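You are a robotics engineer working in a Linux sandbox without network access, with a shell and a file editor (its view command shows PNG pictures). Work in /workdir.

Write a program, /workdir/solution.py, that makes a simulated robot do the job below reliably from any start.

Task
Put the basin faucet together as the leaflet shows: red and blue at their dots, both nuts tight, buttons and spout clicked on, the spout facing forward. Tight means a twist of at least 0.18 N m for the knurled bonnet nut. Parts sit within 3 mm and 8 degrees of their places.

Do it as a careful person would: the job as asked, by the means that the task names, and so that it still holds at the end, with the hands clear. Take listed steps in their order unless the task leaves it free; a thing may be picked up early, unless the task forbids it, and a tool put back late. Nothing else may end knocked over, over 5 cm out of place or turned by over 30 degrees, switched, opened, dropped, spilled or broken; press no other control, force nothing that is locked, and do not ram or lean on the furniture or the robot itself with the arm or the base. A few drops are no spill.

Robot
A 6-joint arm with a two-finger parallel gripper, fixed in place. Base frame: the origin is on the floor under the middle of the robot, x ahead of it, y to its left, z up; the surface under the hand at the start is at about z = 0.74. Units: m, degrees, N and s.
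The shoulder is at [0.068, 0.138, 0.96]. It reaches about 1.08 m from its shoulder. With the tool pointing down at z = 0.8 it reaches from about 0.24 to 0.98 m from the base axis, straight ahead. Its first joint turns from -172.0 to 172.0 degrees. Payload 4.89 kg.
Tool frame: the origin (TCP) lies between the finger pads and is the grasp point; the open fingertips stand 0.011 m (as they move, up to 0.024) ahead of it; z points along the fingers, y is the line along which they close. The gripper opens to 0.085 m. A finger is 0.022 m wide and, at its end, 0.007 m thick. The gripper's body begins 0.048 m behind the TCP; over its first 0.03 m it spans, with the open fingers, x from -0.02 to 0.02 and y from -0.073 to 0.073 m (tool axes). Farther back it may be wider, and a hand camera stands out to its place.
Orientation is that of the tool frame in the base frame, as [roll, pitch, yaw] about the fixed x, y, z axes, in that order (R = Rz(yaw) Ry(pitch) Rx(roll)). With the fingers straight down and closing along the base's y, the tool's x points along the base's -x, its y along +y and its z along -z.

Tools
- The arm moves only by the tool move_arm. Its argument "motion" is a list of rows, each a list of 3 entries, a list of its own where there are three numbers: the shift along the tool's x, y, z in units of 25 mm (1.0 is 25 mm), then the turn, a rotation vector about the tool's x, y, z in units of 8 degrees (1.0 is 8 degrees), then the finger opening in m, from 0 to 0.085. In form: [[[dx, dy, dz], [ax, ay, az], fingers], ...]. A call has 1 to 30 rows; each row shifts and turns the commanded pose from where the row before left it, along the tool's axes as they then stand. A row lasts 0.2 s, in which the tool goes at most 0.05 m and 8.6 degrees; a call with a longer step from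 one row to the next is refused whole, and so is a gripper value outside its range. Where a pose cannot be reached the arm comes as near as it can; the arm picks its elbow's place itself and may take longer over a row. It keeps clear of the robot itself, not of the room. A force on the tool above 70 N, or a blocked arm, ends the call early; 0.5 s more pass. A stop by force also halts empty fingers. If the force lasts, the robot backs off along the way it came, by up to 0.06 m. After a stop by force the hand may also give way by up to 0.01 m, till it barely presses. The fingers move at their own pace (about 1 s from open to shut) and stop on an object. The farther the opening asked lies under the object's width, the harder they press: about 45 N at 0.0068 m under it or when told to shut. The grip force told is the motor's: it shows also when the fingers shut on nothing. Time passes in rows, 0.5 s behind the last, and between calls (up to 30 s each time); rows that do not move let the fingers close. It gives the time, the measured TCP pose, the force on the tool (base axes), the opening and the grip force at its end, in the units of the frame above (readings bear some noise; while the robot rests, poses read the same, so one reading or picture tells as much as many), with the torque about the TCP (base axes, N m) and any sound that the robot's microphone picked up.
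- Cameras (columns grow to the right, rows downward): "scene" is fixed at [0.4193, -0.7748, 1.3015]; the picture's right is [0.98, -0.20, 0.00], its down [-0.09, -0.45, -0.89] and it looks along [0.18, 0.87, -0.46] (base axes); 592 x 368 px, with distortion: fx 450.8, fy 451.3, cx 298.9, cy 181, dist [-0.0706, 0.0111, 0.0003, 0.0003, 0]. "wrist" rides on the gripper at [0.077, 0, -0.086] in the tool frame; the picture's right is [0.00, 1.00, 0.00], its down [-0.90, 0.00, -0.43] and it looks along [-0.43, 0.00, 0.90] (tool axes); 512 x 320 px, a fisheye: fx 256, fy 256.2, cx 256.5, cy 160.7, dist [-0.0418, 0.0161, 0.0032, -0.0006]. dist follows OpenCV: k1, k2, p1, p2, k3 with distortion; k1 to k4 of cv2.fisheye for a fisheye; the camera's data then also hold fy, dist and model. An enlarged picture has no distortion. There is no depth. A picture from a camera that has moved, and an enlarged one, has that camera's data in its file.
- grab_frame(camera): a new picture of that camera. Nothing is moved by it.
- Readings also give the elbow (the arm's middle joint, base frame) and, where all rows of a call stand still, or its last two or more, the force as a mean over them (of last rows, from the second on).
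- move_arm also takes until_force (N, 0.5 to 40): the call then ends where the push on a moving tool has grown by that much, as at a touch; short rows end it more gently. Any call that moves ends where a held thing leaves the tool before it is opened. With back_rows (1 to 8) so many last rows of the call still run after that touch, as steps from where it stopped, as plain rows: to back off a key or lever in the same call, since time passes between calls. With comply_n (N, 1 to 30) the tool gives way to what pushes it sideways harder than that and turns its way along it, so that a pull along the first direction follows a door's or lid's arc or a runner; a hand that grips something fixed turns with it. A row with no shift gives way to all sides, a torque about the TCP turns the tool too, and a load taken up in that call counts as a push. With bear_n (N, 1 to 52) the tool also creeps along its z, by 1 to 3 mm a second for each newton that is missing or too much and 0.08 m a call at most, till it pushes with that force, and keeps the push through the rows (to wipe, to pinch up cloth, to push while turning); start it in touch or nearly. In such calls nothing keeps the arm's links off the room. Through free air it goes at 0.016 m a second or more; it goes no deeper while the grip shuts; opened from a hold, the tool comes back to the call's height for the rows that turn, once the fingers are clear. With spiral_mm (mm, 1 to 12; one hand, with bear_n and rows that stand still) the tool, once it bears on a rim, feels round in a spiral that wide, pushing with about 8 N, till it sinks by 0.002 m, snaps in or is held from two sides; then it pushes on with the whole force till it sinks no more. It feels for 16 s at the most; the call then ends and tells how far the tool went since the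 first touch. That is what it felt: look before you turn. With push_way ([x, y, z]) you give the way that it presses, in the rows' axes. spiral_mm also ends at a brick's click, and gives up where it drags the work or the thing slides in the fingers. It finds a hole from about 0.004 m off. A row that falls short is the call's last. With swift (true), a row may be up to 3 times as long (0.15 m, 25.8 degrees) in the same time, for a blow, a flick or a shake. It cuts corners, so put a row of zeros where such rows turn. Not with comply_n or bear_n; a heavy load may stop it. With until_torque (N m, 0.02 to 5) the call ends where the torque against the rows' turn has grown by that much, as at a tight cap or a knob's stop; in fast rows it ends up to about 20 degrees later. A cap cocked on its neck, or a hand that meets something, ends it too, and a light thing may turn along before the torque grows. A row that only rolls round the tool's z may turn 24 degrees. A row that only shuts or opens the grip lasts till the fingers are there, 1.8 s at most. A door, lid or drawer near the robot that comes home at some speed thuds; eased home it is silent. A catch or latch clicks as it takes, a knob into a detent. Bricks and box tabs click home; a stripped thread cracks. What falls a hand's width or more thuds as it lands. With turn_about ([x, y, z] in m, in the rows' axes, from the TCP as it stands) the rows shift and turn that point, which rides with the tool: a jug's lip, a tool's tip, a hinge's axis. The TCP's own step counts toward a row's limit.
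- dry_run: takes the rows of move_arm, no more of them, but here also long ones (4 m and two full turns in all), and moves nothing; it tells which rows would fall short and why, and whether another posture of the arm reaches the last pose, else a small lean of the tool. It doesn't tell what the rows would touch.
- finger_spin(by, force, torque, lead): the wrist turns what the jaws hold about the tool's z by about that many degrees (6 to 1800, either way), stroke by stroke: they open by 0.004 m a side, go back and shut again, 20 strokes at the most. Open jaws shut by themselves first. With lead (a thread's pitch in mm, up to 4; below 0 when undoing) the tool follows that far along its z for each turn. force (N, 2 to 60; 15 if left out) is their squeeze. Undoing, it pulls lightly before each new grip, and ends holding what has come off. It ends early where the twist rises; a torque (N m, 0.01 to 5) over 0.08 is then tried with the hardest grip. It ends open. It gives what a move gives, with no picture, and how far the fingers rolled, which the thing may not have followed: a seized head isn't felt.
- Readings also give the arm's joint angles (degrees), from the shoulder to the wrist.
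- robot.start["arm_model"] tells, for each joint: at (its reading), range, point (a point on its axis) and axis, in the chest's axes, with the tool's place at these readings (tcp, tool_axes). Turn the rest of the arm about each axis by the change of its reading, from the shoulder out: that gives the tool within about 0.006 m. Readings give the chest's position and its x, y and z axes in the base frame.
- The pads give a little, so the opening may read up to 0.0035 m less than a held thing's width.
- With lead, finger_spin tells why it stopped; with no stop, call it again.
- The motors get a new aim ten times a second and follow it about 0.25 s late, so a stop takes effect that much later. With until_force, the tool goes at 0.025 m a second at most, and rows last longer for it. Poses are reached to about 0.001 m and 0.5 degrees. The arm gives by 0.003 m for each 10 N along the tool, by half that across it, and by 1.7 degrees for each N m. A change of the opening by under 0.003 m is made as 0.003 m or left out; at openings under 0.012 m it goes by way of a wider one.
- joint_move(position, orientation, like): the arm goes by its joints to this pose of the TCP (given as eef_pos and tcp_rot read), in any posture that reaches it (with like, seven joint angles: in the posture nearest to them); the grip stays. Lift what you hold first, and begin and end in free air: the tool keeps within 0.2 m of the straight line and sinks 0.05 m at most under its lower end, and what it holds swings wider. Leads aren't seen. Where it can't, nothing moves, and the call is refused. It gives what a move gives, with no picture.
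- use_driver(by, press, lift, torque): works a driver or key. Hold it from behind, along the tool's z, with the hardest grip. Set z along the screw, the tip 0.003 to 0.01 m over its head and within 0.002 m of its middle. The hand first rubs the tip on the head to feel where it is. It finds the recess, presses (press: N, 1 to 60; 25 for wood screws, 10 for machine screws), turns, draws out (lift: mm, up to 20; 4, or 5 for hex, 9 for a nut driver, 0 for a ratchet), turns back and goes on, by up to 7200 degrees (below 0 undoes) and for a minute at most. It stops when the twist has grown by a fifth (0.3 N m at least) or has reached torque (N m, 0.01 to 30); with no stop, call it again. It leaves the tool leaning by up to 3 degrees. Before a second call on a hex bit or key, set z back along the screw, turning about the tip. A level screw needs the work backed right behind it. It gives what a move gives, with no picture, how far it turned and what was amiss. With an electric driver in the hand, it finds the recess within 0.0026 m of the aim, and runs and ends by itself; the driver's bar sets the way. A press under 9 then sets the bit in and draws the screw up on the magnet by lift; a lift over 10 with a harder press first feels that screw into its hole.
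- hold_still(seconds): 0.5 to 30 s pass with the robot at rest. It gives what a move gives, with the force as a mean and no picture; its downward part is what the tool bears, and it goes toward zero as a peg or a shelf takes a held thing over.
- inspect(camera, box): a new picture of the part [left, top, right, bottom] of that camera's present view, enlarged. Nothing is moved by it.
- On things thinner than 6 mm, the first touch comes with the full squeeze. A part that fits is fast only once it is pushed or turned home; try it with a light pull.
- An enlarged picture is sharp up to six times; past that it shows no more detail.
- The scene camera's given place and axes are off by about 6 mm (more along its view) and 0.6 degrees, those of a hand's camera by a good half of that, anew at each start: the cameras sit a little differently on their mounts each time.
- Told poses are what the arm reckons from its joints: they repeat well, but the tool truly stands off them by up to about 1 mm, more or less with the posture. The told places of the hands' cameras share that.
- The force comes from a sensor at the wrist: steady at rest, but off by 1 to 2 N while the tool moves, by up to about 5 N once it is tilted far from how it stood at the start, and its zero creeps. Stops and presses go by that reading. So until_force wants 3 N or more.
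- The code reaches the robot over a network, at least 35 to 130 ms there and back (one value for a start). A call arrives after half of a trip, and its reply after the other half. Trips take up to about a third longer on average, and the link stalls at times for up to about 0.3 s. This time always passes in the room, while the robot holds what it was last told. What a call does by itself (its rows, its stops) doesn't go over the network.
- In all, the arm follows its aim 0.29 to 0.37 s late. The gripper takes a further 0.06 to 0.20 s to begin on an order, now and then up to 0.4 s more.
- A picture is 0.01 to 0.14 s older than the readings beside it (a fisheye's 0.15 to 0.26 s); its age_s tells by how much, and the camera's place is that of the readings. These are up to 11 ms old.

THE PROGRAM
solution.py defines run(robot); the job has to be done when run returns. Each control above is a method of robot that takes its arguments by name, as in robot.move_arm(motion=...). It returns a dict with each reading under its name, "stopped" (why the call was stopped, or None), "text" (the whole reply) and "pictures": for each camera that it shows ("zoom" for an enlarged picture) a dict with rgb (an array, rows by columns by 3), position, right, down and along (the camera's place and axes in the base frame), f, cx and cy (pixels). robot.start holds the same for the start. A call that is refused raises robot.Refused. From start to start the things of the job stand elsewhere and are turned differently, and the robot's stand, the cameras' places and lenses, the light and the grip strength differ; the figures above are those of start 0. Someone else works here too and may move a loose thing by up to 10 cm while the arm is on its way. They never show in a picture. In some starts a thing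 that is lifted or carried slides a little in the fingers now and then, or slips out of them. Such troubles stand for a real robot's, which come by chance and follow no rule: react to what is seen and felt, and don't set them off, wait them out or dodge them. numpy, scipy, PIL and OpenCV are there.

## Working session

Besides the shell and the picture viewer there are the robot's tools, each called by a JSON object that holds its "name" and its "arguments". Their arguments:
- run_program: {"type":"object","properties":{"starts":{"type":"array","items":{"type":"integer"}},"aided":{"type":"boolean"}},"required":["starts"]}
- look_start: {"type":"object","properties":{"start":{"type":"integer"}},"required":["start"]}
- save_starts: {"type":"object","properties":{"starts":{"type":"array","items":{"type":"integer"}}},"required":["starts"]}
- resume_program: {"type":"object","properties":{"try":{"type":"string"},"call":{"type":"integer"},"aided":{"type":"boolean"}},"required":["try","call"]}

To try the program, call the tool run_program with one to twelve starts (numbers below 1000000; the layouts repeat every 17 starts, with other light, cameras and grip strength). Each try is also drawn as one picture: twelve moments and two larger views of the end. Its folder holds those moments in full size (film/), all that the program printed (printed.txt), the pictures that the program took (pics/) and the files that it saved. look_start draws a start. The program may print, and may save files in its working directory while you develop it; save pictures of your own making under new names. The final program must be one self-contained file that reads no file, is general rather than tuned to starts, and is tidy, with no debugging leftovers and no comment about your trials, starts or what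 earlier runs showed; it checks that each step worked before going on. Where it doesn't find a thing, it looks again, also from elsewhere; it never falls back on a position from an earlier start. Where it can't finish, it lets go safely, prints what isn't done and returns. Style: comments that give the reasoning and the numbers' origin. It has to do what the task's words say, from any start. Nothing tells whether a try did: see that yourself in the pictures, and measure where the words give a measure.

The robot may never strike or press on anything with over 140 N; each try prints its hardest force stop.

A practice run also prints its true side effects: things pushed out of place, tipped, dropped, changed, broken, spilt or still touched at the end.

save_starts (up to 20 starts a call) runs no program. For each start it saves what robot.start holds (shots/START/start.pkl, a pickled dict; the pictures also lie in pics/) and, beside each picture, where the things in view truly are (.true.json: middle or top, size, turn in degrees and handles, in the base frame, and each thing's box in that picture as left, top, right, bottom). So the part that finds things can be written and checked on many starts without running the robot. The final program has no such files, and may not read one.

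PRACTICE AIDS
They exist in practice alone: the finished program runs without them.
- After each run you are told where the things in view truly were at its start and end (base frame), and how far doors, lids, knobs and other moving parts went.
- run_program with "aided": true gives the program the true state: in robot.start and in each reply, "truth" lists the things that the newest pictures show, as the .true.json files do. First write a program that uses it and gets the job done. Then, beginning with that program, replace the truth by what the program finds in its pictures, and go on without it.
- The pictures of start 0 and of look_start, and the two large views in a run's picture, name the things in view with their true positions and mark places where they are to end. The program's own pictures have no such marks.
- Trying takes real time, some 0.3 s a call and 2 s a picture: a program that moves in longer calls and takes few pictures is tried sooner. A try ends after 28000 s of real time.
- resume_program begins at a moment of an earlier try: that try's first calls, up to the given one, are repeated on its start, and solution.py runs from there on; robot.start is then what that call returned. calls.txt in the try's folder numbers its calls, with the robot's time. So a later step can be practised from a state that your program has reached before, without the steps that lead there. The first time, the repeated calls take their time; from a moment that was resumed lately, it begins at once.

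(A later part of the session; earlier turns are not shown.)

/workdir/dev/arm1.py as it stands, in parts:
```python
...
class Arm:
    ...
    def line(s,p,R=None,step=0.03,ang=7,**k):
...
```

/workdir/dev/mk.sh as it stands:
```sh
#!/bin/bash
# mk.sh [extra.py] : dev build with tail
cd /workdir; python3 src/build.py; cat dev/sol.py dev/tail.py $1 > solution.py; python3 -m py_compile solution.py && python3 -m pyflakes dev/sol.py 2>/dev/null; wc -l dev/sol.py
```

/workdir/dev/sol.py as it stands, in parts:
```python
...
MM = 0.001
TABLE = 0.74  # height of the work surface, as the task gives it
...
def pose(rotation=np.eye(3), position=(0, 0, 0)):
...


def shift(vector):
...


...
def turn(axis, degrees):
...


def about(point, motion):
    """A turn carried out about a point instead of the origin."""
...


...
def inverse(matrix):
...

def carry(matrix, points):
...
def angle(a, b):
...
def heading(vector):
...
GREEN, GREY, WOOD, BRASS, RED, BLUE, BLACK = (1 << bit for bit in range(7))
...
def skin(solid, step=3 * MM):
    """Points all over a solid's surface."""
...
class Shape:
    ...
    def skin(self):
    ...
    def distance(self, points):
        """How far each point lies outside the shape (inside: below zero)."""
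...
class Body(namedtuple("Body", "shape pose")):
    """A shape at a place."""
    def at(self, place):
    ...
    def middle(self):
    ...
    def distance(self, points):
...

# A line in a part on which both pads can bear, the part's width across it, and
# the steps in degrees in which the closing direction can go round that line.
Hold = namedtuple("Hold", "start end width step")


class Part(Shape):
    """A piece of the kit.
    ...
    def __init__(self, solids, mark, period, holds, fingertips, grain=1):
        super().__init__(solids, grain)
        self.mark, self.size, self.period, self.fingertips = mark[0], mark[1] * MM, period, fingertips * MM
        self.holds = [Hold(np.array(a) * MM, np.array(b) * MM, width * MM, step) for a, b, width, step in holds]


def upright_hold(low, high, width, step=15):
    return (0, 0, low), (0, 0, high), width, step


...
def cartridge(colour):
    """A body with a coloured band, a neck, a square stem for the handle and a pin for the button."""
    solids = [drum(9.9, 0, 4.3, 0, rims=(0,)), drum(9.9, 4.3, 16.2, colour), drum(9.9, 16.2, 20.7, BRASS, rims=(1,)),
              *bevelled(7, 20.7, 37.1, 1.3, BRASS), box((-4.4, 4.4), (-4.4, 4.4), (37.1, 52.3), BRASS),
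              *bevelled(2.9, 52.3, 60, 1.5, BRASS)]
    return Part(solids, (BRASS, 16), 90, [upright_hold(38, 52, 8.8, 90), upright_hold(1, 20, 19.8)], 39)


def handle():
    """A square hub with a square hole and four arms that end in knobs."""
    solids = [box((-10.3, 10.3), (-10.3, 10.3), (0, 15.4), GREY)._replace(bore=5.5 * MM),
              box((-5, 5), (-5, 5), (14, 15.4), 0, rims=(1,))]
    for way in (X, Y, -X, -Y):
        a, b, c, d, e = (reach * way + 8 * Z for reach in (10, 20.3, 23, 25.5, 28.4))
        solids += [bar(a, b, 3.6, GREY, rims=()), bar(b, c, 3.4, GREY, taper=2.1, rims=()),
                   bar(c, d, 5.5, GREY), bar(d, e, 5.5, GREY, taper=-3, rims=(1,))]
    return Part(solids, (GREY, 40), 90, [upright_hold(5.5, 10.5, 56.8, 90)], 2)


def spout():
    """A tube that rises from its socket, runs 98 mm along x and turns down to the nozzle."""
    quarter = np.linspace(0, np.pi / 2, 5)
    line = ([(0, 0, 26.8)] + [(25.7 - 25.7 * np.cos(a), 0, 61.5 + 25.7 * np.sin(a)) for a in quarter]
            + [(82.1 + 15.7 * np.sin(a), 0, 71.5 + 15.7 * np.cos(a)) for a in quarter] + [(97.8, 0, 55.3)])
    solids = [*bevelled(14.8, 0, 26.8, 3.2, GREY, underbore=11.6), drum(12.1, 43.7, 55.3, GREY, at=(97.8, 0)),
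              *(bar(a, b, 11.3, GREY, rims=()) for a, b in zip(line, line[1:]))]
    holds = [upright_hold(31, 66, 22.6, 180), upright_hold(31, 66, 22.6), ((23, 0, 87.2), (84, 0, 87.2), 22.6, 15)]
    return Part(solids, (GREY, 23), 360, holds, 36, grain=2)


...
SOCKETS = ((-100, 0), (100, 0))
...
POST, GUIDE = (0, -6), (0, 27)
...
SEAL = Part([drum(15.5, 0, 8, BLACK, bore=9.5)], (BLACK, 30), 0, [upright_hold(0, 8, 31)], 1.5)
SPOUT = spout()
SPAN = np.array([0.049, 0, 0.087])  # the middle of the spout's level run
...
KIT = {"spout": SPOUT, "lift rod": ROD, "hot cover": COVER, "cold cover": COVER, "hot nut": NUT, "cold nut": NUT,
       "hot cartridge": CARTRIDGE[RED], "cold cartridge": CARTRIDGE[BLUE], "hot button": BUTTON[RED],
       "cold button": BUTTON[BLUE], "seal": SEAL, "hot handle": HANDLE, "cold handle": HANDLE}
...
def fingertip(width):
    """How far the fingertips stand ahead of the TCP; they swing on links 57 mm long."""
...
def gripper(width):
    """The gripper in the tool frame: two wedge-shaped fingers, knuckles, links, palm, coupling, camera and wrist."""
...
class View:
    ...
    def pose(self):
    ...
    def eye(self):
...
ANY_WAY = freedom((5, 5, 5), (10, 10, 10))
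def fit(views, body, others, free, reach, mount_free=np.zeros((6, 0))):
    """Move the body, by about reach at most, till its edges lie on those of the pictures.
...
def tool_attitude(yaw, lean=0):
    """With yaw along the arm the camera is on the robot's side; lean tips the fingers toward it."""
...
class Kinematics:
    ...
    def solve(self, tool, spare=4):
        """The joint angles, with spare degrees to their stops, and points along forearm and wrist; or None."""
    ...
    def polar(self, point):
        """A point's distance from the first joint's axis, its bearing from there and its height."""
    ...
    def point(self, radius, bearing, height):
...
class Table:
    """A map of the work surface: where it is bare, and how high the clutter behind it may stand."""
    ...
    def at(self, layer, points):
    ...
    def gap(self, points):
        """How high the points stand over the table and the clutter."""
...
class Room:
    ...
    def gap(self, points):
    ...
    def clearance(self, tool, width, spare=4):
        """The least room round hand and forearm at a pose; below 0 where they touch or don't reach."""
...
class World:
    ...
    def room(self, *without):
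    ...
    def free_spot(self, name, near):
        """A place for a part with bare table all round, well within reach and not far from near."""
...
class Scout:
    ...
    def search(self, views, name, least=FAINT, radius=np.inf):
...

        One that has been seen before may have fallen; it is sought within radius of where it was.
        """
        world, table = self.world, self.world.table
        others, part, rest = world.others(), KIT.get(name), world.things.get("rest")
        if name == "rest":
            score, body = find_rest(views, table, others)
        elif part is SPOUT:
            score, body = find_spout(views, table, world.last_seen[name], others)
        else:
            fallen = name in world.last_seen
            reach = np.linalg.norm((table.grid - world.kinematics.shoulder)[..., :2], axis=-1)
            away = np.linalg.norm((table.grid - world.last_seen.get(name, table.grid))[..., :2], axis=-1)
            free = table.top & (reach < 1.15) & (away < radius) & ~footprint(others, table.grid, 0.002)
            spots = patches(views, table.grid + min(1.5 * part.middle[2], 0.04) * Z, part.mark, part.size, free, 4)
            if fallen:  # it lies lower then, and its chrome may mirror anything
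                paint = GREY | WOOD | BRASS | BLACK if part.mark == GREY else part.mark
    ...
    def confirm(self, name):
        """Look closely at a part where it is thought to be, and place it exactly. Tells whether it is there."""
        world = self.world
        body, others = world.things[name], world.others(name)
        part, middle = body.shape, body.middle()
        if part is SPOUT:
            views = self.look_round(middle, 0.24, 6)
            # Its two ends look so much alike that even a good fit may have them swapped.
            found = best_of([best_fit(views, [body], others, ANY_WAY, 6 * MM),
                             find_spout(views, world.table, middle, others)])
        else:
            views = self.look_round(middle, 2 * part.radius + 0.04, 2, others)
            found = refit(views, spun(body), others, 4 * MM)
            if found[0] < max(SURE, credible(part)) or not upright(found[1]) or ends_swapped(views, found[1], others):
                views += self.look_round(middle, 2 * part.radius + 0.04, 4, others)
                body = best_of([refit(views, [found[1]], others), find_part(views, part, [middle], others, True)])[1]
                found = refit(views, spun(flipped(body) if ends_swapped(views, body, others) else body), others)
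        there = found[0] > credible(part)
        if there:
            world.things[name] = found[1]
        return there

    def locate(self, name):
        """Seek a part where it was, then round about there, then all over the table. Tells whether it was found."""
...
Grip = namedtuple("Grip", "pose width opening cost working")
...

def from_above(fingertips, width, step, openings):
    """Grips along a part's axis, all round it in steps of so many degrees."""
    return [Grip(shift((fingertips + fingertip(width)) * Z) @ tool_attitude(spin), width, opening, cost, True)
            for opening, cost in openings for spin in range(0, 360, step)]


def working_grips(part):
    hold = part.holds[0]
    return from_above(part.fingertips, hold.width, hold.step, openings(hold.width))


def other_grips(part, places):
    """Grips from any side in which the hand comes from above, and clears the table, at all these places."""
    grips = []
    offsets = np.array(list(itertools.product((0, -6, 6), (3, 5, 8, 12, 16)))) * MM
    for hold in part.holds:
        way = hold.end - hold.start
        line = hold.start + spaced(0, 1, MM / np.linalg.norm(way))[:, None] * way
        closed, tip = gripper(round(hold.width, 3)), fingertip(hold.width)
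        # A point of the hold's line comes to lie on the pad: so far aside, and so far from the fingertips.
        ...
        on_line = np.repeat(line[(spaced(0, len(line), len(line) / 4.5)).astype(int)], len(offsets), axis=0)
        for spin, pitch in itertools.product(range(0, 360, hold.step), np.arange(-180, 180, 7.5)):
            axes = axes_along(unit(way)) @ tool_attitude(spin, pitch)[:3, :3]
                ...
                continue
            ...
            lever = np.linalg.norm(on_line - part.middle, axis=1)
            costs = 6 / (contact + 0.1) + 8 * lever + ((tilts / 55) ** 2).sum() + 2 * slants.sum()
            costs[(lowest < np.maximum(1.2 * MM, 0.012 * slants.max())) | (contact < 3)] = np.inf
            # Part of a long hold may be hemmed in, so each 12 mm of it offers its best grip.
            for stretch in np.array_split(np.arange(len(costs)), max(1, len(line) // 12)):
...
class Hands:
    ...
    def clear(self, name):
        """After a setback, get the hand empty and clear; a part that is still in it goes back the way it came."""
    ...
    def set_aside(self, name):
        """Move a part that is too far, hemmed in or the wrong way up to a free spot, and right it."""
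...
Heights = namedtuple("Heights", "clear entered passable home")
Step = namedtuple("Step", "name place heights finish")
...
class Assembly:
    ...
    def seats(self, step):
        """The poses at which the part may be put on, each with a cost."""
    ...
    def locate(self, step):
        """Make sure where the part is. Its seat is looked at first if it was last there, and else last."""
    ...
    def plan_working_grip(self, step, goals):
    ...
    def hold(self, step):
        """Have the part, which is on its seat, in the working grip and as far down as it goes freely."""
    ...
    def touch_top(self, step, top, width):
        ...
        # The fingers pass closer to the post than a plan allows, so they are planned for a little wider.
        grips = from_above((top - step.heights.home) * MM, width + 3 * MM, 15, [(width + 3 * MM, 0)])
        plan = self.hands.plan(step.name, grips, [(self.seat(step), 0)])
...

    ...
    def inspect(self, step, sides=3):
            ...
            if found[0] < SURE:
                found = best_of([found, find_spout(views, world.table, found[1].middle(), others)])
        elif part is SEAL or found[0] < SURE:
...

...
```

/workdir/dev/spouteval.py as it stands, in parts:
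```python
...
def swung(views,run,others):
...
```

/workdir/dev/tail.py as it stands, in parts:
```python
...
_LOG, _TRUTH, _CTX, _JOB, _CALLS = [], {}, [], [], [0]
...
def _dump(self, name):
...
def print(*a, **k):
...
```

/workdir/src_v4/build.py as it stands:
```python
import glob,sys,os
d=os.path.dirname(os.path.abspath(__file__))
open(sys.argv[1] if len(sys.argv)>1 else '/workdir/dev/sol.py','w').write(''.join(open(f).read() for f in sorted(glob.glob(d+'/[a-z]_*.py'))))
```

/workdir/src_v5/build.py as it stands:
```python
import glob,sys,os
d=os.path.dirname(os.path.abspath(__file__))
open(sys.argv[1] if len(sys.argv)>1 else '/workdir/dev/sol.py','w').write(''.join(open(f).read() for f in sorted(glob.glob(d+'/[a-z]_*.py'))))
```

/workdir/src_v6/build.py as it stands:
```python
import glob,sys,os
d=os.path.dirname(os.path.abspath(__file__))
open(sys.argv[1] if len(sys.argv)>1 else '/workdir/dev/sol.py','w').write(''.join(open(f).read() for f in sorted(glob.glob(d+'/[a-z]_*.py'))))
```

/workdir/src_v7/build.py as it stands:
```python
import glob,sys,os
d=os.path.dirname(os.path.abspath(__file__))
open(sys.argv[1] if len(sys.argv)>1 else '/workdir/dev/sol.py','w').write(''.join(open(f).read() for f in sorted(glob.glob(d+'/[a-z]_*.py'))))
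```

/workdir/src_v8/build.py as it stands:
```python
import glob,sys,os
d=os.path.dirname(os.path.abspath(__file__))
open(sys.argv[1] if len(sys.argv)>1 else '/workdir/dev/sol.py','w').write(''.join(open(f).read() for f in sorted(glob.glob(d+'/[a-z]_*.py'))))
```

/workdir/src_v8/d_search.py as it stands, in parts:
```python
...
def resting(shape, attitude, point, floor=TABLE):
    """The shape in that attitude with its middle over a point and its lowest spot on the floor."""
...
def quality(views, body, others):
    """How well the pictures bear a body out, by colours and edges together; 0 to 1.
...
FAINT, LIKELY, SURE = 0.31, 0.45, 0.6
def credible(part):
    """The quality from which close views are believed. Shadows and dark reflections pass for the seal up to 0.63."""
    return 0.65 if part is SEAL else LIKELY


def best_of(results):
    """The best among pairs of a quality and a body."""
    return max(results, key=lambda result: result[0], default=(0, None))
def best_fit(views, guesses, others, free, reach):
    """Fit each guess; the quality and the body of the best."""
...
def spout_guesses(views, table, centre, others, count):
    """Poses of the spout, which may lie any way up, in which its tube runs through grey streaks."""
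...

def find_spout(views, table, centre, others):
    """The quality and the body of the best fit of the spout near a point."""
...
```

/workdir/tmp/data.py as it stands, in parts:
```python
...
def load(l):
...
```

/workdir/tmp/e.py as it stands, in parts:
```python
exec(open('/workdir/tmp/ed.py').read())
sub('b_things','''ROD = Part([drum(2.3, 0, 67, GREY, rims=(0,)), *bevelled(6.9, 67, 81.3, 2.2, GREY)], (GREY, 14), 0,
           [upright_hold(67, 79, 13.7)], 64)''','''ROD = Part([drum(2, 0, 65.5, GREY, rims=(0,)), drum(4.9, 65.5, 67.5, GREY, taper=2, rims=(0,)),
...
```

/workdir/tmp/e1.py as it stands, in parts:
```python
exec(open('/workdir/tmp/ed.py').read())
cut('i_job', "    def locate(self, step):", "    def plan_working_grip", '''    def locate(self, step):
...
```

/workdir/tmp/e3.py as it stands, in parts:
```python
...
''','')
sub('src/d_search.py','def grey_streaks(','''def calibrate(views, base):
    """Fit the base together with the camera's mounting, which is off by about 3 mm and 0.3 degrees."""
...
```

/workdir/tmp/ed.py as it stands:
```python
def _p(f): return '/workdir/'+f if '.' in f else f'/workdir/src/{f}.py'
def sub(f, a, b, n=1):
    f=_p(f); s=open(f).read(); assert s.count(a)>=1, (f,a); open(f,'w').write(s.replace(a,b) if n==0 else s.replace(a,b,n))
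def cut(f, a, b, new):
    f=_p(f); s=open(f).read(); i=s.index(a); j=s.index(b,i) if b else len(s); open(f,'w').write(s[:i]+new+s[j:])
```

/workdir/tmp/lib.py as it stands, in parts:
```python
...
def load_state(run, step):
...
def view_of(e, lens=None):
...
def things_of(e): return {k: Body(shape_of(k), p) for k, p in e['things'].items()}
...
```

```bash
cd /workdir; python3 - <<'E'
exec(open('/workdir/tmp/ed.py').read())
sub('b_things','''# A line in a part on which both pads can bear, the part's width across it, and
# the steps in degrees in which the closing direction can go round that line.
Hold = namedtuple("Hold", "start end width step")
''','''# A line in a part on which both pads can bear, the part's width across it, the
# closing directions round that line in degrees, and a cost if it is a poor hold.
Hold = namedtuple("Hold", "start end width spins cost")
ALL_ROUND, SQUARE_ON = np.arange(0, 360, 15), np.arange(0, 360, 90)
''')
sub('b_things','''        self.holds = [Hold(np.array(a) * MM, np.array(b) * MM, width * MM, step) for a, b, width, step in holds]


def upright_hold(low, high, width, step=15):
    return (0, 0, low), (0, 0, high), width, step
''','''        self.holds = holds


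def hold_along(start, end, width, spins=ALL_ROUND, cost=0):
    return Hold(np.array(start) * MM, np.array(end) * MM, width * MM, spins, cost)


def upright_hold(low, high, *details):
    return hold_along(low * Z, high * Z, *details)
''')
sub('b_things','upright_hold(38, 52, 8.8, 90)','upright_hold(38, 52, 8.8, SQUARE_ON)')
sub('b_things','''    return Part(solids, (GREY, 40), 90, [upright_hold(5.5, 10.5, 56.8, 90)], 2)
''','''    # Friction also holds it 12 degrees askew, which is more than half the gap between the wrist's stops.
    askew = np.r_[SQUARE_ON - 12, SQUARE_ON + 12]
    holds = [upright_hold(5.5, 10.5, 56.8, SQUARE_ON), upright_hold(5.5, 10.5, 56.6, askew, 0.5)]
    return Part(solids, (GREY, 40), 90, holds, 2)
''')
sub('b_things','''    holds = [upright_hold(31, 66, 22.6, 180), upright_hold(31, 66, 22.6), ((23, 0, 87.2), (84, 0, 87.2), 22.6, 15)]
''','''    holds = [upright_hold(31, 66, 22.6, (0, 180)), upright_hold(31, 66, 22.6),
             hold_along((23, 0, 87.2), (84, 0, 87.2), 22.6)]
''')
sub('h_hands','''def from_above(fingertips, width, step, openings):
    """Grips along a part's axis, all round it in steps of so many degrees."""
    return [Grip(shift((fingertips + fingertip(width)) * Z) @ tool_attitude(spin), width, opening, cost, True)
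            for opening, cost in openings for spin in range(0, 360, step)]
''','''def from_above(fingertips, width, spins, openings):
    """Grips along a part's axis, with the fingertips so high on it."""
    return [Grip(shift((fingertips + fingertip(width)) * Z) @ tool_attitude(spin), width, opening, cost, True)
            for opening, cost in openings for spin in spins]
''')
sub('h_hands','hold.width, hold.step, openings','hold.width, hold.spins, openings')
sub('h_hands','itertools.product(range(0, 360, hold.step), np','itertools.product(hold.spins, np')
sub('h_hands','costs = 6 / (contact + 0.1)','costs = hold.cost + 6 / (contact + 0.1)')
sub('i_job','width + 3 * MM, 15, [','width + 3 * MM, ALL_ROUND, [')
s=open('src/d_search.py').read()
i=s.index('def find_spout')
s=s[:i]+'''def swung(spout, others):
    """Yield the poses with the same level run in which the spout rests, within 20 mm, on the table or on a thing."""
    for flip, swing in itertools.product((0, 180), range(0, 360, 10)):
        guess = spout.at(spout.pose @ about(SPAN, turn(Z, flip) @ turn(X, swing)))
        points = guess.skin()[::7]
        if abs(min(points[:, 2].min() - TABLE, *(2 * body.distance(points).min() for body in others))) < 0.02:
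            yield guess


def find_spout(views, table, centre, others, tries):
    """The quality and the body of the best fit of the spout near a point.

    Of a standing spout only the level run shows as a streak, so every way to hang
    the rest from that is fitted; for so many of the guesses, or till one is sure.
    """
    guesses = [fit(views, guess, others, ANY_WAY, 6 * MM) for guess in spout_guesses(views, table, centre, others, 10)]
    found = []
    for guess in sorted(guesses, key=lambda guess: -quality(views, guess, others))[:tries]:
        hung = [fit(views, other, others, ANY_WAY, 12 * MM) for other in swung(guess, others)]
        found.append(best_fit(views, [guess, *hung], others, ANY_WAY, 4 * MM))
        if not FAINT < best_of(found)[0] < SURE:
            break
    return best_of(found)
'''
open('src/d_search.py','w').write(s)
sub('d_search','''    """The quality from which close views are believed. Shadows and dark reflections pass for the seal up to 0.63."""
    return 0.65 if part is SEAL else LIKELY
''','''    """The quality from which close views are believed.

    Shadows pass for the seal up to 0.63, and a spout of which only the level run is right reaches 0.55.
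    """
    return {SEAL: 0.65, SPOUT: SURE}.get(part, LIKELY)
''')
sub('g_scout','find_spout(views, table, world.last_seen[name], others)','find_spout(views, table, world.last_seen[name], others, 1)')
sub('g_scout','find_spout(views, world.table, middle, others)','find_spout(views, world.table, middle, others, 10)')
sub('i_job','find_spout(views, world.table, found[1].middle(), others)','find_spout(views, world.table, found[1].middle(), others, 5)')
E
grep -n "swung" src/*.py | cut -c1-150; python3 src/build.py; awk 'length>120 {print FILENAME": "FNR": "length}' src/[a-z]_*.py
cat > dev/mc.py <<'E'
os_=__import__('os'); os_.environ['OMP_NUM_THREADS']='1'; os_.environ['OPENBLAS_NUM_THREADS']='1'
exec(open('/workdir/tmp/lib.py').read())
import glob,time,collections
runs={}
for d in sorted(glob.glob('/workdir/runs/04[258]_start*')):
    if glob.glob(d+'/state_seal.pkl'): runs.setdefault(int(d.split('start')[1])%17,d.split('/')[-1])
class Done(Exception): pass
def stop(tag):
    def f(*a,**k): raise Done(tag)
    return f
rng=np.random.default_rng(int(sys.argv[1])); t0=time.time(); C=collections.Counter()
H={"cartridge": Heights(66, 49.5, 37.2, 35),"nut": Heights(104, 52.5, 45.8, 44.4),"cover": Heights(104, 32.5, 32, 30),"handle": Heights(104, 75.5, 74.5, 72.8),"button": Heights(106, 93, 92, 90),"seal":Heights(72, 62, 36.5, 34.5)}
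names=[n for n in KIT if n.split()[-1] in H]
while time.time()-t0<float(sys.argv[2]):
    l=rng.choice(list(runs)); name=str(rng.choice(names)); j=load_state(runs[l],name); w=j.world
    if name not in w.things: continue
    b=w.things[name]; room=w.room(name)
    for _ in range(50):
        a=rng.uniform(0,360); nb=b.at(shift(turn(Z,a)[:3,0]*rng.uniform(0.03,0.1))@b.pose@turn(Z,rng.uniform(0,360)))
        if room.distance(nb)>0.015 and w.table.at(w.table.top,nb.skin()).all() and j.arm.kinematics.polar(nb.middle())[0]<1.08: break
    else: continue
    w.things[name]=nb
    st=Step(name,POST if name=='seal' else SOCKETS['cold' in name],H[name.split()[-1]],None)
    if j.plan_working_grip(st,j.seats(st)): C['direct']+=1; continue
    j.hands.close_on=stop('aside'); j.hands.touch=stop('drag')
    try: j.hands.set_aside(name)
    except Done as d: r=str(d)
    except Setback: r='NONE'
    C[r]+=1
    if r!='aside':
        print(r,l,name,j.arm.kinematics.polar(nb.middle()),'room',round(room.distance(nb),3),'yaw',round(heading(nb.pose[:3,0])),flush=True)
        pickle.dump((runs[l],name,nb.pose),open(f'/workdir/tmp/mc_{sys.argv[1]}_{sum(C.values())}.pkl','wb'))
print(C)
E
(NB=1 python3 dev/mc.py 0 400 > tmp/mc0.txt 2>&1 & NB=1 python3 dev/mc.py 1 400 > tmp/mc1.txt 2>&1; wait); sort tmp/mc0.txt tmp/mc1.txt
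```

```text
src/d_search.py:282:def swung(spout, others):
src/d_search.py:300:        hung = [fit(views, other, others, ANY_WAY, 12 * MM) for other in swung(guess, others)]
src/h_hands.py:167:        """See how the part lies in the fingers: it may have slid or swung between the pads."""
src/h_hands.py:185:        guesses = [body.at(shift(slid * MM * sinking) @ about(pads, turn(closing, swung)) @ body.pose)
src/h_hands.py:186:                   for slid in slides for swung in swings]
Counter({'direct': 125, 'aside': 30, 'NONE': 1, 'drag': 1})
Counter({'direct': 131, 'aside': 22, 'NONE': 2})
NONE 1 cold nut [ 1.08 31.51  0.75] room 0.03 yaw 109
NONE 11 seal [ 0.99 60.53  0.74] room 0.03 yaw -7
NONE 5 cold button [1.08 7.72 0.75] room 0.03 yaw -59
drag 4 hot button [ 0.79 58.31  0.75] room 0.017 yaw -46
```

```bash
cd /workdir; sed -i 's/def swung(spout, others)/def ways_to_hang(spout, others)/; s/for other in swung(guess, others)/for other in ways_to_hang(guess, others)/' src/d_search.py; cat > tmp/a.py <<'E'
exec(open('/workdir/tmp/lib.py').read())
np.set_printoptions(precision=3)
import glob
for f in glob.glob('/workdir/tmp/mc_*.pkl'):
    run,name,P=pickle.load(open(f,'rb')); j=load_state(run,name); w=j.world; k=j.arm.kinematics
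    if name=='hot button': continue
    b=w.things[name]=w.things[name].at(P); print(run,name,k.polar(b.middle()), carry(inverse(w.things['base'].pose),b.middle()))
    room=w.room(name); spot=w.free_spot(name, b.middle())
    place=resting(b.shape,np.eye(4),spot,TABLE).pose
    G=other_grips(b.shape,[b.pose,place]); print(len(G), sorted({round(angle((b.pose@g.pose)[:3,2],-Z)) for g in G}))
    n=0
    for g in G:
        t=b.pose@g.pose
        if k.solve(t,0) is None: continue
        n+=1
        if n>10: break
        hand=Body(gripper(g.opening),t); c=carry(t,hand.shape.corners); P=k.solve(t,0)
        print('  ',round(g.cost,2), g.opening, round(angle(t[:3,2],-Z)), np.array([room.clearance(p,wd) for p,wd in ((t,round(g.width,3)),(t,g.opening),(t@shift(-.025*Z),g.opening),(t@shift(-.05*Z),g.opening),(shift(.05*Z)@t,round(g.width,3)))]), P[0].round(), 'hand',round(room.distance(hand),3),'gap',room.gap(c[:64]).round(4),room.gap(c[64:]).round(3),'links',(room.tree.query(P[1])[0].min()-.055).round(3), (room.gap(P[1])-.055).round(3))
E
python3 tmp/a.py
```

```text
048_start273 cold nut [ 1.076 31.514  0.748] [0.42  0.051 0.008]
816 [0, 8, 15, 23, 30, 38, 45, 53, 60]
   2.47 0.054 53 [-1 -1 -1 -1 -1] [ 22.  92.  15. 158.  80. 172.] hand 0.03 gap 0.004 0.024 links 0.038 0.039
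   2.47 0.054 53 [-0.014 -0.014  0.     0.002  0.03 ] [ 22.  92.  15. 158.  80.  -8.] hand 0.0 gap 0.004 -0.014 links 0.038 0.039
   2.87 0.044 53 [-1 -1 -1 -1 -1] [ 22.  92.  15. 158.  80. 172.] hand 0.03 gap 0.003 0.023 links 0.038 0.039
   2.87 0.044 53 [-0.014 -0.014  0.     0.002  0.03 ] [ 22.  92.  15. 158.  80.  -8.] hand 0.0 gap 0.003 -0.014 links 0.038 0.039
   2.92 0.054 60 [-1 -1 -1 -1 -1] [ 22.  94.  15. 169.  79. 174.] hand 0.03 gap 0.0027 0.018 links 0.014 0.002
   2.92 0.054 60 [-0.033 -0.033 -0.02  -0.008  0.017] [ 22.  94.  15. 169.  79.  -6.] hand -0.009 gap 0.0027 -0.033 links 0.014 0.002
   3.32 0.044 60 [-1 -1 -1 -1 -1] [ 22.  94.  15. 169.  79. 174.] hand 0.03 gap 0.0018 0.017 links 0.014 0.002
   3.32 0.044 60 [-0.033 -0.033 -0.02  -0.008  0.017] [ 22.  94.  15. 169.  79.  -6.] hand -0.009 gap 0.0018 -0.033 links 0.014 0.002
042_start215 seal [ 0.991 60.534  0.744] [0.214 0.165 0.004]
240 [0, 8, 15]
045_start243 cold button [1.08  7.717 0.745] [0.357 0.169 0.005]
720 [0, 8, 15, 23, 30, 38, 53, 60]
   3.84 0.036 60 [-1.    -1.    -0.044 -0.047 -0.027] [  1.  97.   9. 166.  90.  -0.] hand 0.03 gap 0.002 -0.032 links -0.032 0.002
   3.84 0.036 60 [-1.    -1.    -0.019 -0.007  0.018] [ -3.  96.  11. 166.  74. -10.] hand 0.03 gap 0.002 -0.032 links -0.004 0.004
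   3.84 0.036 60 [-1.    -1.     0.002  0.017  0.018] [ -3.  96.  11. 166.  74. 170.] hand 0.03 gap 0.002 0.017 links -0.004 0.004
   4.24 0.026 60 [-1.    -1.    -0.044 -0.047 -0.027] [  1.  97.   9. 166.  90.  -0.] hand 0.03 gap 0.0016 -0.032 links -0.032 0.002
   4.24 0.026 60 [-1.    -1.    -0.019 -0.007  0.018] [ -3.  96.  11. 166.  74. -10.] hand 0.03 gap 0.0016 -0.032 links -0.004 0.004
   4.24 0.026 60 [-1.    -1.     0.002  0.017  0.018] [ -3.  96.  11. 166.  74. 170.] hand 0.03 gap 0.0016 0.017 links -0.004 0.004
```

```bash
cd /workdir; python3 - <<'E'
exec(open('/workdir/tmp/ed.py').read())
sub('h_hands','''            costs[(lowest < np.maximum(1.2 * MM, 0.012 * slants.max())) | (contact < 3)] = np.inf
''','''            costs[(lowest < np.maximum(1.2 * MM, 0.012 * slants.max())) | (contact < least_contact)] = np.inf
''')
sub('h_hands','''    grips = []
    offsets =''','''    grips, least_contact = [], 2 if part is SEAL else 3  # in mm; the soft seal hugs the pads
    offsets =''')
E
cat > tmp/a.py <<'E'
exec(open('/workdir/tmp/lib.py').read())
b=resting(SEAL,np.eye(4),np.zeros(3))
G=other_grips(SEAL,[b.pose,b.pose]); d={}
for g in G: d.setdefault(round(angle((b.pose@g.pose)[:3,2],-Z)),round(g.cost,2))
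print(d)
E
python3 tmp/a.py
cat > tmp/x.py <<'E'
def _HOOK(j):
    global other_grips
    _dump(j, 'open'); print('==== open #', _CALLS[0])
    og = other_grips
    def trial(name, f):
        global other_grips
        other_grips = lambda part, places: [g for g in og(part, places) if f(g, angle(g.pose[:3,2], -Z))]
        try:
            j.scout.locate(name); j.hands.set_aside(name); j.scout.locate(name)
        except Setback as s:
            print(f'The {name}: {s}'); j.hands.clear(name)
    far = max(('hot handle', 'cold handle'), key=lambda n: j.arm.kinematics.polar(j.world.things[n].middle())[0])
    trial(far, lambda g, t: g.width < 0.0567 and t > 25)
    trial(far, lambda g, t: g.width < 0.0567 and t > 42)
    trial('seal', lambda g, t: t > 20)
    trial('seal', lambda g, t: t > 28)
    trial('seal', lambda g, t: t > 42)
E
dev/mk.sh tmp/x.py
```

```text
{0: np.float64(1.31), 8: np.float64(1.71), 15: np.float64(1.79), 53: np.float64(4.43), 60: np.float64(4.61)}
2102 dev/sol.py
```

```bash
cd /workdir; python3 - <<'E'
exec(open('/workdir/tmp/ed.py').read())
sub('h_hands','''    grips, least_contact = [], 2 if part is SEAL else 3  # in mm; the soft seal hugs the pads
    offsets = np.array(list(itertools.product((0, -6, 6), (3, 5, 8, 12, 16)))) * MM
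''','''    grips = []
    # Tilted pads reach the flat seal only with their corners, but being soft it needs less contact (mm).
    asides, least_contact = ((0, -6, 6, -8, 8), 2) if part is SEAL else ((0, -6, 6), 3)
    offsets = np.array(list(itertools.product(asides, (3, 5, 8, 12, 16)))) * MM
''')
E
python3 tmp/a.py; dev/mk.sh tmp/x.py
```

```text
{0: np.float64(1.31), 8: np.float64(1.71), 15: np.float64(1.79), 23: np.float64(2.06), 30: np.float64(2.24), 38: np.float64(2.52), 45: np.float64(2.85), 53: np.float64(3.41), 60: np.float64(4.02)}
2104 dev/sol.py
```

{"name": "run_program", "arguments": {"starts": [309,326], "aided": true}}

```text
start 309: the program ran to its end; ended at 368 s after 195 calls; force stops 0; side effects: none; picture: runs/065_start309/film.png
truly, at the start (base frame, m): red valve cartridge middle [0.745, 0.754, 0.77], turned -76.0 degrees; chrome valve cover middle [0.156, 0.887, 0.76], turned -6.0 degrees; cross handle middle [-0.045, 0.652, 0.748], turned 48.0 degrees; blue valve cartridge middle [0.075, 0.678, 0.77], turned -164.0 degrees; chrome valve cover middle [0.77, 0.561, 0.76], turned 124.0 degrees; cross handle middle [0.613, 0.856, 0.748], turned -131.0 degrees; black spout seal middle [0.301, 0.546, 0.744], turned 60.0 degrees; drain lift rod middle [0.343, 0.863, 0.793], turned -20.0 degrees; knurled bonnet nut middle [0.154, 0.496, 0.748], turned 156.0 degrees; red index button middle [0.183, 0.668, 0.746], turned 133.0 degrees; knurled bonnet nut middle [0.625, 0.493, 0.748], turned 72.0 degrees; blue index button middle [0.678, 0.657, 0.746], turned -66.0 degrees; faucet spout middle [0.465, 0.803, 0.779], turned -98.0 degrees
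truly, at the end (base frame, m): red valve cartridge middle [0.745, 0.754, 0.77], turned -76.0 degrees; chrome valve cover middle [0.156, 0.887, 0.76], turned -6.0 degrees; cross handle middle [-0.045, 0.652, 0.748], turned 48.0 degrees; blue valve cartridge middle [0.075, 0.678, 0.77], turned -164.0 degrees; chrome valve cover middle [0.77, 0.561, 0.76], turned 124.0 degrees; cross handle middle [0.481, 0.498, 0.748], turned -152.0 degrees; black spout seal middle [0.301, 0.514, 0.744], turned 60.0 degrees; drain lift rod middle [0.343, 0.863, 0.793], turned -20.0 degrees; knurled bonnet nut middle [0.154, 0.496, 0.748], turned 156.0 degrees; red index button middle [0.183, 0.668, 0.746], turned 133.0 degrees; knurled bonnet nut middle [0.625, 0.493, 0.748], turned 72.0 degrees; blue index button middle [0.678, 0.657, 0.746], turned -66.0 degrees; faucet spout middle [0.465, 0.803, 0.779], turned -98.0 degrees; spout rest middle [0.422, 0.834, 0.768], turned -20.0 degrees

END mounted 0 t 367.7 calls 195 pics 53 cpu 131

start 326: the program ran to its end; ended at 368 s after 194 calls; force stops 0; side effects: none; picture: runs/065_start326/film.png
truly, at the start (base frame, m): red valve cartridge middle [0.745, 0.754, 0.77], turned -76.0 degrees; chrome valve cover middle [0.156, 0.887, 0.76], turned -6.0 degrees; cross handle middle [-0.045, 0.652, 0.748], turned 48.0 degrees; blue valve cartridge middle [0.075, 0.678, 0.77], turned -164.0 degrees; chrome valve cover middle [0.77, 0.561, 0.76], turned 124.0 degrees; cross handle middle [0.613, 0.856, 0.748], turned -131.0 degrees; black spout seal middle [0.301, 0.546, 0.744], turned 60.0 degrees; drain lift rod middle [0.343, 0.863, 0.793], turned -20.0 degrees; knurled bonnet nut middle [0.154,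 0.496, 0.748], turned 156.0 degrees; red index button middle [0.183, 0.668, 0.746], turned 133.0 degrees; knurled bonnet nut middle [0.625, 0.493, 0.748], turned 72.0 degrees; blue index button middle [0.678, 0.657, 0.746], turned -66.0 degrees; faucet spout middle [0.465, 0.803, 0.779], turned -98.0 degrees
truly, at the end (base frame, m): red valve cartridge middle [0.745, 0.754, 0.77], turned -76.0 degrees; chrome valve cover middle [0.156, 0.887, 0.76], turned -6.0 degrees; cross handle middle [-0.045, 0.652, 0.748], turned 48.0 degrees; blue valve cartridge middle [0.075, 0.678, 0.77], turned -164.0 degrees; chrome valve cover middle [0.77, 0.561, 0.76], turned 124.0 degrees; cross handle middle [0.481, 0.497, 0.748], turned -152.0 degrees; black spout seal middle [0.3, 0.513, 0.744], turned 59.0 degrees; drain lift rod middle [0.343, 0.863, 0.793], turned -20.0 degrees; knurled bonnet nut middle [0.154, 0.496, 0.748], turned 156.0 degrees; red index button middle [0.183, 0.668, 0.746], turned 133.0 degrees; knurled bonnet nut middle [0.625, 0.493, 0.748], turned 72.0 degrees; blue index button middle [0.678, 0.657, 0.746], turned -66.0 degrees; faucet spout middle [0.465, 0.803, 0.779], turned -98.0 degrees; spout rest middle [0.422, 0.834, 0.768], turned -20.0 degrees

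END mounted 0 t 367.4 calls 194 pics 53 cpu 130
```

```bash
cd /workdir; for r in 309 326; do grep -v "search:\(hot\|cold\|seal\|lift\|rest\)" runs/065_start$r/trace.txt | grep -E "spout|plan|close_on:|check_held|confirm:|The " | cut -c1-190; echo; done
```

```text
 110.4 #69 p23  find_spout:1 -> (0.733,<spout [467.54 803.48  36.22] up0.94 yaw175 err[ 0.8  1.  -0.5]>) 
 110.4 #69 p23 search:spout,0.31,inf -> 0.733 <spout [467.54 803.48  36.22] up0.94 yaw175 err[ 0.8  1.  -0.5]>
 151.6 #75 p25 confirm:cold handle -> True <handle [613.03 857.78   7.7 ] up1.00 yaw49 err[ 0.   1.8 -0.3]>
 151.6 #75 p25  plan:cold handle -> Plan(2.23 w0.075 other [-2.03 -0.43 24.01] z[ 0.49  0.1  -0.87]) 
 162.6 #80 p26  close_on:cold handle ->  [ 9.86 -0.   22.25] axis[-28.65   0.   -49.62] <handle [613.24 857.7    7.7 ] up1.00 yaw49 err[ 0.2  1.7 -0.3]>
            fit check_held (0.709,<handle [480.41 497.23  32.66] up1.00 yaw30 err[ 0.4  1.2 -0.3]>)
            fit check_held (0.709,<handle [480.38 497.27  32.54] up1.00 yaw30 err[ 0.4  1.3 -0.5]>)
 173.2 #84 p27  check_held: ->  [10.25 -0.46 22.3 ] axis[-28.65  -0.14 -49.62] <handle [480.41 497.23  32.66] up1.00 yaw30 err[ 0.4  1.2 -0.3]>
 190.8 #94 p29 confirm:cold handle -> True <handle [480.03 497.05   7.7 ] up1.00 yaw31 err[ 0.   0.  -0.3]>
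 200.2 #100 p31 confirm:cold handle -> True <handle [480.12 497.04   7.7 ] up1.00 yaw32 err[ 0.1  0.  -0.3]>
 200.2 #100 p31  plan:cold handle -> Plan(2.87 w0.075 other [ 5.91  1.26 22.94] z[-0.69 -0.15 -0.71]) 
 210.2 #105 p32  close_on:cold handle ->  [-11.84   0.    20.69] axis[ 40.52   0.   -40.52] <handle [480.41 496.78   7.69] up1.00 yaw32 err[ 0.4 -0.2 -0.3]>
            fit check_held (0.772,<handle [480.79 497.02  32.63] up1.00 yaw30 err[-0.2  0.  -0.4]>)
            fit check_held (0.773,<handle [480.8  497.02  32.61] up1.00 yaw30 err[-0.2  0.  -0.4]>)
 216.7 #109 p33  check_held: ->  [-11.22  -0.05  21.09] axis[ 40.52   0.03 -40.52] <handle [480.79 497.02  32.63] up1.00 yaw30 err[-0.2  0.  -0.4]>
 235.0 #119 p35 confirm:cold handle -> True <handle [481.37 497.94   7.7 ] up1.00 yaw30 err[ 0.4 -0.1 -0.3]>
 244.6 #125 p37 confirm:seal -> True <seal [300.93 545.74   4.  ] up1.00 yaw0 err[-0.1 -0.3 -0. ]>
 244.6 #125 p37  plan:seal -> Plan(2.06 w0.049 other [ 0.19  0.33 27.34] z[-0.19 -0.33 -0.92]) 
 255.3 #131 p38  close_on:seal ->  [-10.06   0.    25.06] axis[ 21.93   0.   -52.94] <seal [301.28 545.58   4.  ] up1.00 yaw-0 err[ 0.3 -0.4 -0. ]>
            fit check_held (0.622,<None [300.46 513.64  29.45] up1.00 yaw-0>)
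            fit check_held (0.62,<None [300.46 513.63  29.45] up1.00 yaw-0>)
 262.4 #135 p39  check_held: ->  [-10.22   0.13  25.48] axis[ 21.84  -0.02 -52.98] <seal [300.46 513.64  29.45] up1.00 yaw-0 err[-0.5  0.6 -0.5]>
 280.3 #145 p41 confirm:seal -> True <seal [302.26 513.6    4.  ] up1.00 yaw0 err[ 0.3  0.6 -0. ]>
 289.1 #151 p43 confirm:seal -> True <seal [302.24 513.44   4.  ] up1.00 yaw0 err[ 0.2  0.4 -0. ]>
 289.1 #151 p43  plan:seal -> Plan(2.24 w0.049 other [ 1.62  2.8  27.1 ] z[-0.25 -0.43 -0.87]) 
 299.8 #156 p44  close_on:seal ->  [-10.99   0.    25.41] axis[ 28.65   0.   -49.62] <seal [302.35 513.28   4.01] up1.00 yaw0 err[0.3 0.3 0. ]>
            fit check_held (0.583,<None [300.84 513.9   28.72] up1.00 yaw0>)
            fit check_held (0.586,<None [300.83 513.91  28.72] up1.00 yaw0>)
 306.3 #160 p45  check_held: ->  [-10.94   0.14  25.66] axis[ 28.65   0.01 -49.62] <seal [300.84 513.9   28.72] up1.00 yaw0 err[-0.2  0.9 -0.3]>
 324.6 #170 p47 confirm:seal -> True <seal [301.28 513.59   4.  ] up1.00 yaw0 err[ 0.3 -0.4 -0. ]>
 333.4 #176 p49 confirm:seal -> True <seal [301.31 513.76   4.  ] up1.00 yaw0 err[ 0.3 -0.2 -0. ]>
 333.4 #176 p49  plan:seal -> Plan(2.85 w0.049 other [ 4.36  7.55 25.53] z[-0.35 -0.61 -0.71]) 
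 342.9 #181 p50  close_on:seal ->  [-11.33   0.    24.72] axis[ 40.52   0.   -40.52] <seal [301.05 513.99   3.97] up1.00 yaw-0 err[ 0.1 -0.  -0. ]>
            fit check_held (0.572,<None [301.01 514.12  28.78] up1.00 yaw-0>)
            fit check_held (0.574,<None [301.   514.1   28.78] up1.00 yaw-0>)
 349.4 #185 p51  check_held: ->  [-11.57  -0.04  24.9 ] axis[ 40.45   0.01 -40.59] <seal [301.01 514.12  28.78] up1.00 yaw-0 err[ 0.   0.1 -0.2]>
 367.7 #195 p53 confirm:seal -> True <seal [301.41 513.88   4.  ] up1.00 yaw0 err[ 0.4 -0.1 -0. ]>

 110.2 #69 p23  find_spout:1 -> (0.757,<spout [467.29 802.81  36.28] up0.95 yaw175 err[ 0.6  0.3 -0.4]>) 
 110.2 #69 p23 search:spout,0.31,inf -> 0.757 <spout [467.29 802.81  36.28] up0.95 yaw175 err[ 0.6  0.3 -0.4]>
 149.9 #75 p25 confirm:hot handle -> True <handle [613.29 856.08   7.7 ] up1.00 yaw49 err[ 0.3  0.1 -0.3]>
 149.9 #75 p25  plan:hot handle -> Plan(2.22 w0.075 other [-2.03 -0.43 24.01] z[ 0.49  0.1  -0.87]) 
 161.2 #80 p26  close_on:hot handle ->  [10.29 -0.   23.04] axis[-28.65   0.   -49.62] <handle [613.45 856.03   7.7 ] up1.00 yaw49 err[ 0.5  0.  -0.3]>
            fit check_held (0.719,<handle [480.17 495.59  32.59] up1.00 yaw30 err[ 0.2 -0.4 -0.4]>)
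            fit check_held (0.719,<handle [480.18 495.61  32.48] up1.00 yaw30 err[ 0.2 -0.4 -0.5]>)
 171.9 #84 p27  check_held: ->  [10.55 -0.04 23.25] axis[-28.65   0.03 -49.62] <handle [480.17 495.59  32.59] up1.00 yaw30 err[ 0.2 -0.4 -0.4]>
 189.8 #94 p29 confirm:hot handle -> True <handle [480.11 495.97   7.7 ] up1.00 yaw30 err[ 0.1 -0.  -0.3]>
 199.2 #100 p31 confirm:hot handle -> True <handle [480.22 496.19   7.7 ] up1.00 yaw30 err[ 0.2  0.2 -0.3]>
 199.2 #100 p31  plan:hot handle -> Plan(2.87 w0.075 other [ 5.91  1.26 22.94] z[-0.69 -0.15 -0.71]) 
 210.1 #105 p32  close_on:hot handle ->  [-11.93   0.    21.59] axis[ 40.52   0.   -40.52] <handle [479.95 496.49   7.7 ] up1.00 yaw30 err[-0.   0.5 -0.3]>
            fit check_held (0.8,<handle [480.87 496.85  33.19] up1.00 yaw30 err[-0.1 -1.2  0.2]>)
            fit check_held (0.801,<handle [480.87 496.84  33.19] up1.00 yaw30 err[-0.1 -1.2  0.2]>)
 216.6 #109 p33  check_held: ->  [-11.56   0.02  21.54] axis[ 40.59  -0.02 -40.45] <handle [480.87 496.85  33.19] up1.00 yaw30 err[-0.1 -1.2  0.2]>
 235.0 #119 p35 confirm:hot handle -> True <handle [480.48 496.97   7.7 ] up1.00 yaw30 err[-0.5 -0.  -0.3]>
 244.7 #125 p37 confirm:seal -> True <seal [301.1  545.34   4.  ] up1.00 yaw0 err[ 0.1 -0.7 -0. ]>
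 244.7 #125 p37  plan:seal -> Plan(2.06 w0.049 other [ 0.19  0.33 27.34] z[-0.19 -0.33 -0.92]) 
 254.7 #130 p38  close_on:seal ->  [-10.1    0.    26.01] axis[ 21.93   0.   -52.94] <seal [300.83 545.59   4.  ] up1.00 yaw-0 err[-0.2 -0.4  0. ]>
            fit check_held (0.517,<None [300.59 513.11  30.4 ] up1.00 yaw-0>)
            fit check_held (0.519,<None [300.58 513.11  30.4 ] up1.00 yaw-0>)
 261.9 #134 p39  check_held: ->  [-10.02   0.05  25.83] axis[ 21.84   0.   -52.98] <seal [300.59 513.11  30.4 ] up1.00 yaw-0 err[0.6 0.1 0.4]>
 279.7 #144 p41 confirm:seal -> True <seal [300.16 513.44   4.  ] up1.00 yaw0 err[ 0.2  0.4 -0. ]>
 288.6 #150 p43 confirm:seal -> True <seal [300.28 513.06   4.  ] up1.00 yaw0 err[ 0.3  0.1 -0. ]>
 288.6 #150 p43  plan:seal -> Plan(2.24 w0.049 other [ 1.62  2.8  27.1 ] z[-0.25 -0.43 -0.87]) 
 299.4 #155 p44  close_on:seal ->  [-11.     0.    24.71] axis[ 28.65   0.   -49.62] <seal [300.26 513.02   4.01] up1.00 yaw-0 err[0.3 0.  0. ]>
            fit check_held (0.549,<None [300.55 511.97  27.98] up1.00 yaw0>)
            fit check_held (0.551,<None [300.54 511.93  27.98] up1.00 yaw-0>)
 305.9 #159 p45  check_held: ->  [-11.02   0.07  24.95] axis[ 28.65   0.01 -49.62] <seal [300.55 511.97  27.98] up1.00 yaw0 err[ 0.5 -1.  -0. ]>
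 323.8 #169 p47 confirm:seal -> True <seal [300.23 512.57   4.  ] up1.00 yaw0 err[ 0.2 -0.4 -0. ]>
 332.6 #175 p49 confirm:seal -> True <seal [300.27 512.42   4.  ] up1.00 yaw0 err[ 0.3 -0.6 -0. ]>
 332.6 #175 p49  plan:seal -> Plan(2.85 w0.049 other [ 4.36  7.55 25.53] z[-0.35 -0.61 -0.71]) 
 342.2 #180 p50  close_on:seal ->  [-11.41   0.    25.36] axis[ 40.52   0.   -40.52] <seal [300.42 512.29   4.02] up1.00 yaw0 err[ 0.4 -0.7  0. ]>
            fit check_held (0.558,<None [301.15 513.45  28.8 ] up1.00 yaw0>)
            fit check_held (0.544,<None [301.16 513.45  28.79] up1.00 yaw0>)
 349.0 #184 p51  check_held: ->  [-11.52   0.04  25.56] axis[ 40.52   0.01 -40.52] <seal [301.15 513.45  28.8 ] up1.00 yaw0 err[ 0.1 -0.6 -0.2]>
 367.4 #194 p53 confirm:seal -> True <seal [300.34 513.1    4.  ] up1.00 yaw0 err[ 0.3  0.1 -0. ]>
```

```bash
cd /workdir; cat dev/insp.py; cat > tmp/a.py <<'E'
exec(open('/workdir/tmp/lib.py').read())
import time
grp,T=pickle.load(open('/workdir/tmp/sp/064_start309_0.pkl','rb')); table=Table.__new__(Table); table.__dict__=T
th=things_of(grp[0]); centre=th.pop('spout').middle(); others=list(th.values()); views=[view_of(e) for e in grp]
tc=np.array(grp[-1]['truth']['faucet spout'][0]['centre'])
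rng=np.random.default_rng(1)
for i in range(8):
    t=time.time(); r=find_spout(views,table,centre+(i>0)*rng.normal(0,0.01,3),others,10)
    print(f"{r[0]:.2f}/{np.linalg.norm(carry(r[1].pose, np.array([0.0485, 0, 0.052]))-tc)*1e3:.0f} {time.time()-t:.0f}s",flush=True)
E
timeout 550 python3 tmp/a.py
```

```text
# replay logged inspections: insp.py KIND RUNPREFIX...
exec(open('/workdir/tmp/lib.py').read())
import glob, time
kind=sys.argv[1]
for pre in sys.argv[2:]:
  for d in sorted(glob.glob(f'/workdir/runs/{pre}*')):
    run=d.split('/')[-1]
    if not glob.glob(d+'/state_hot_cartridge.pkl'): continue
    L=load_log(run); j=load_state(run,'hot cartridge')
    groups=[]
    for i,e in enumerate(L):
        if e['ctx'] and e['ctx'][-1].startswith('inspect:') and kind in e['ctx'][-1]:
            n=5 if kind=='spout' else 3
            if groups and groups[-1][-1]==i-1 and len(groups[-1])<n: groups[-1].append(i)
            else: groups.append([i])
    first=[i for i,e in enumerate(L) if e['ctx']==['confirm:hot cartridge']]
    dots=[i for i,e in enumerate(L) if not e['ctx'] and i<first[-1]][-2:]
    j.scout.look_round=lambda *a: [view_of(L[i]) for i in dots]
    try: steps={s.name:s for s in j.steps()}
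    except Setback:
        k=[i for i,e in enumerate(L) if e['t']<=float([l for l in open(d+'/calls.txt')][pickle.load(open(d+'/state_hot_cartridge.pkl','rb'))['call']-1].split()[1])][-2:]
        j.scout.look_round=lambda *a: [view_of(L[i]) for i in k]; steps={s.name:s for s in j.steps()}
    out=[]
    for g in groups:
        name=L[g[0]]['ctx'][-1][8:]; j.world.things=things_of(L[g[0]]); j.scout.look_round=lambda *a: [view_of(L[i]) for i in g]
        t=time.process_time(); ok=j.inspect(steps[name]); b=j.world.things.get(name)
        if not ok: out.append(f'p{g[0]} none'); continue
        T=[t for n,l in L[g[-1]]['truth'].items() for t in l if {'spout':'faucet spout'}.get(kind,kind) in n]
        c=carry(b.pose,np.array([.0485,0,.052])) if kind=='spout' else b.middle()
        err=min(((c-t['centre'])*1e3 for t in T),key=np.linalg.norm,default=0)
        V=j.scout.look_round()
        out.append(f"p{g[0]} q{quality(V,b,j.world.others(name)):.2f} {np.round(err,1)}"+(f" tilt{angle(b.pose[:3,2],Z):.0f} h{height_of(b.pose):.0f} {time.process_time()-t:.0f}s" if kind=='spout' else ''))
    print(run,' | '.join(out),flush=True); del L
0.73/1 69s
0.72/1 36s
0.73/1 36s
0.73/1 68s
0.73/1 36s
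```

```bash
cd /workdir; cat > tmp/a.py <<'E'
exec(open('/workdir/tmp/lib.py').read())
import time
grp,T=pickle.load(open('/workdir/tmp/sp/064_start309_0.pkl','rb')); table=Table.__new__(Table); table.__dict__=T
th=things_of(grp[0]); centre=th.pop('spout').middle(); others=list(th.values()); views=[view_of(e) for e in grp]
true=load_state('065_start309','open').world.things['spout']; true=fit(views,true,others,ANY_WAY,4*MM)
def off(b): return np.array([(np.linalg.norm(carry(b.pose,SPAN)-carry(true.pose,SPAN))*1e3), angle(b.pose[:3,0],true.pose[:3,0]), angle(b.pose[:3,2],true.pose[:3,2])]).round().astype(int)
print('true span',carry(true.pose,SPAN)*1e3, 'x',true.pose[:3,0], 'foot',true.pose[:3,3]*1e3)
rng=np.random.default_rng(1)
for i in range(8):
    G=spout_guesses(views,table,centre+(i>0)*rng.normal(0,0.01,3),others,10)
    print(i,*[off(g) for g in G])
    if i==5: print([((carry(g.pose,SPAN)-carry(true.pose,SPAN))*1e3).round() for g in G])
E
timeout 550 python3 tmp/a.py
```

```text
true span [454.83 809.48 812.22] x [-0.95  0.09 -0.3 ] foot [526.39 791.23 745.02]
0 [  6 170  57] [  8 161  57] [  6 169  52] [ 11 171  64] [10 13 50] [12 17 58] [ 12 160  45] [ 6 10 38] [ 5  5 53] [  3 169  41]
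1 [  6 166  53] [ 10 159  48] [  7 173  60] [ 9 15 52] [ 6  6 55] [ 6  9 40] [14 20 61] [  4 168  42] [ 8  6 49] [14 15 65]
2 [  7 165  52] [  6 172  59] [ 11 158  47] [ 6  9 48] [15 20 54] [ 15 171  62] [ 4  9 38] [ 7  6 54] [ 8 14 37] [ 9 12 28]
3 [  4 170  53] [  5 164  53] [ 6  7 51] [10 19 55] [ 12 170  62] [ 6 14 46] [ 10 156  50] [11 17 67] [ 4  6 43] [  5 169  41]
4 [  5 170  58] [  9 161  56] [ 7  9 50] [11 18 52] [  8 157  47] [ 4  8 41] [16 17 63] [11 15 42] [ 11 174  57] [  4 173  44]
5 [  5 173  55] [  6 167  53] [ 9 14 52] [ 12 157  51] [ 8 12 42] [ 8  7 46] [ 17 165  60] [14 16 58] [  4 166  38] [17 27 60]
[array([-2., -4., -2.]), array([ 3., -6.,  0.]), array([ 7., -5., -1.]), array([10., -7., -1.]), array([ 7., -5.,  0.]), array([-4., -2., -7.]), array([-16.,  -1.,  -5.]), array([11., -2., -7.]), array([ 3., -3.,  0.]), array([17., -4., -4.])]
6 [  7 161  51] [  4 169  54] [ 7 13 51] [ 10 171  59] [ 5  8 46] [11 11 58] [ 7 11 41] [  4 171  44] [17 18 59] [ 14 152  49]
7 [  6 171  57] [  9 162  52] [ 7 11 48] [11 17 60] [ 6  7 45] [  4 167  42] [ 4  8 39] [ 5  5 54] [ 11 172  55] [ 16 151  53]
```

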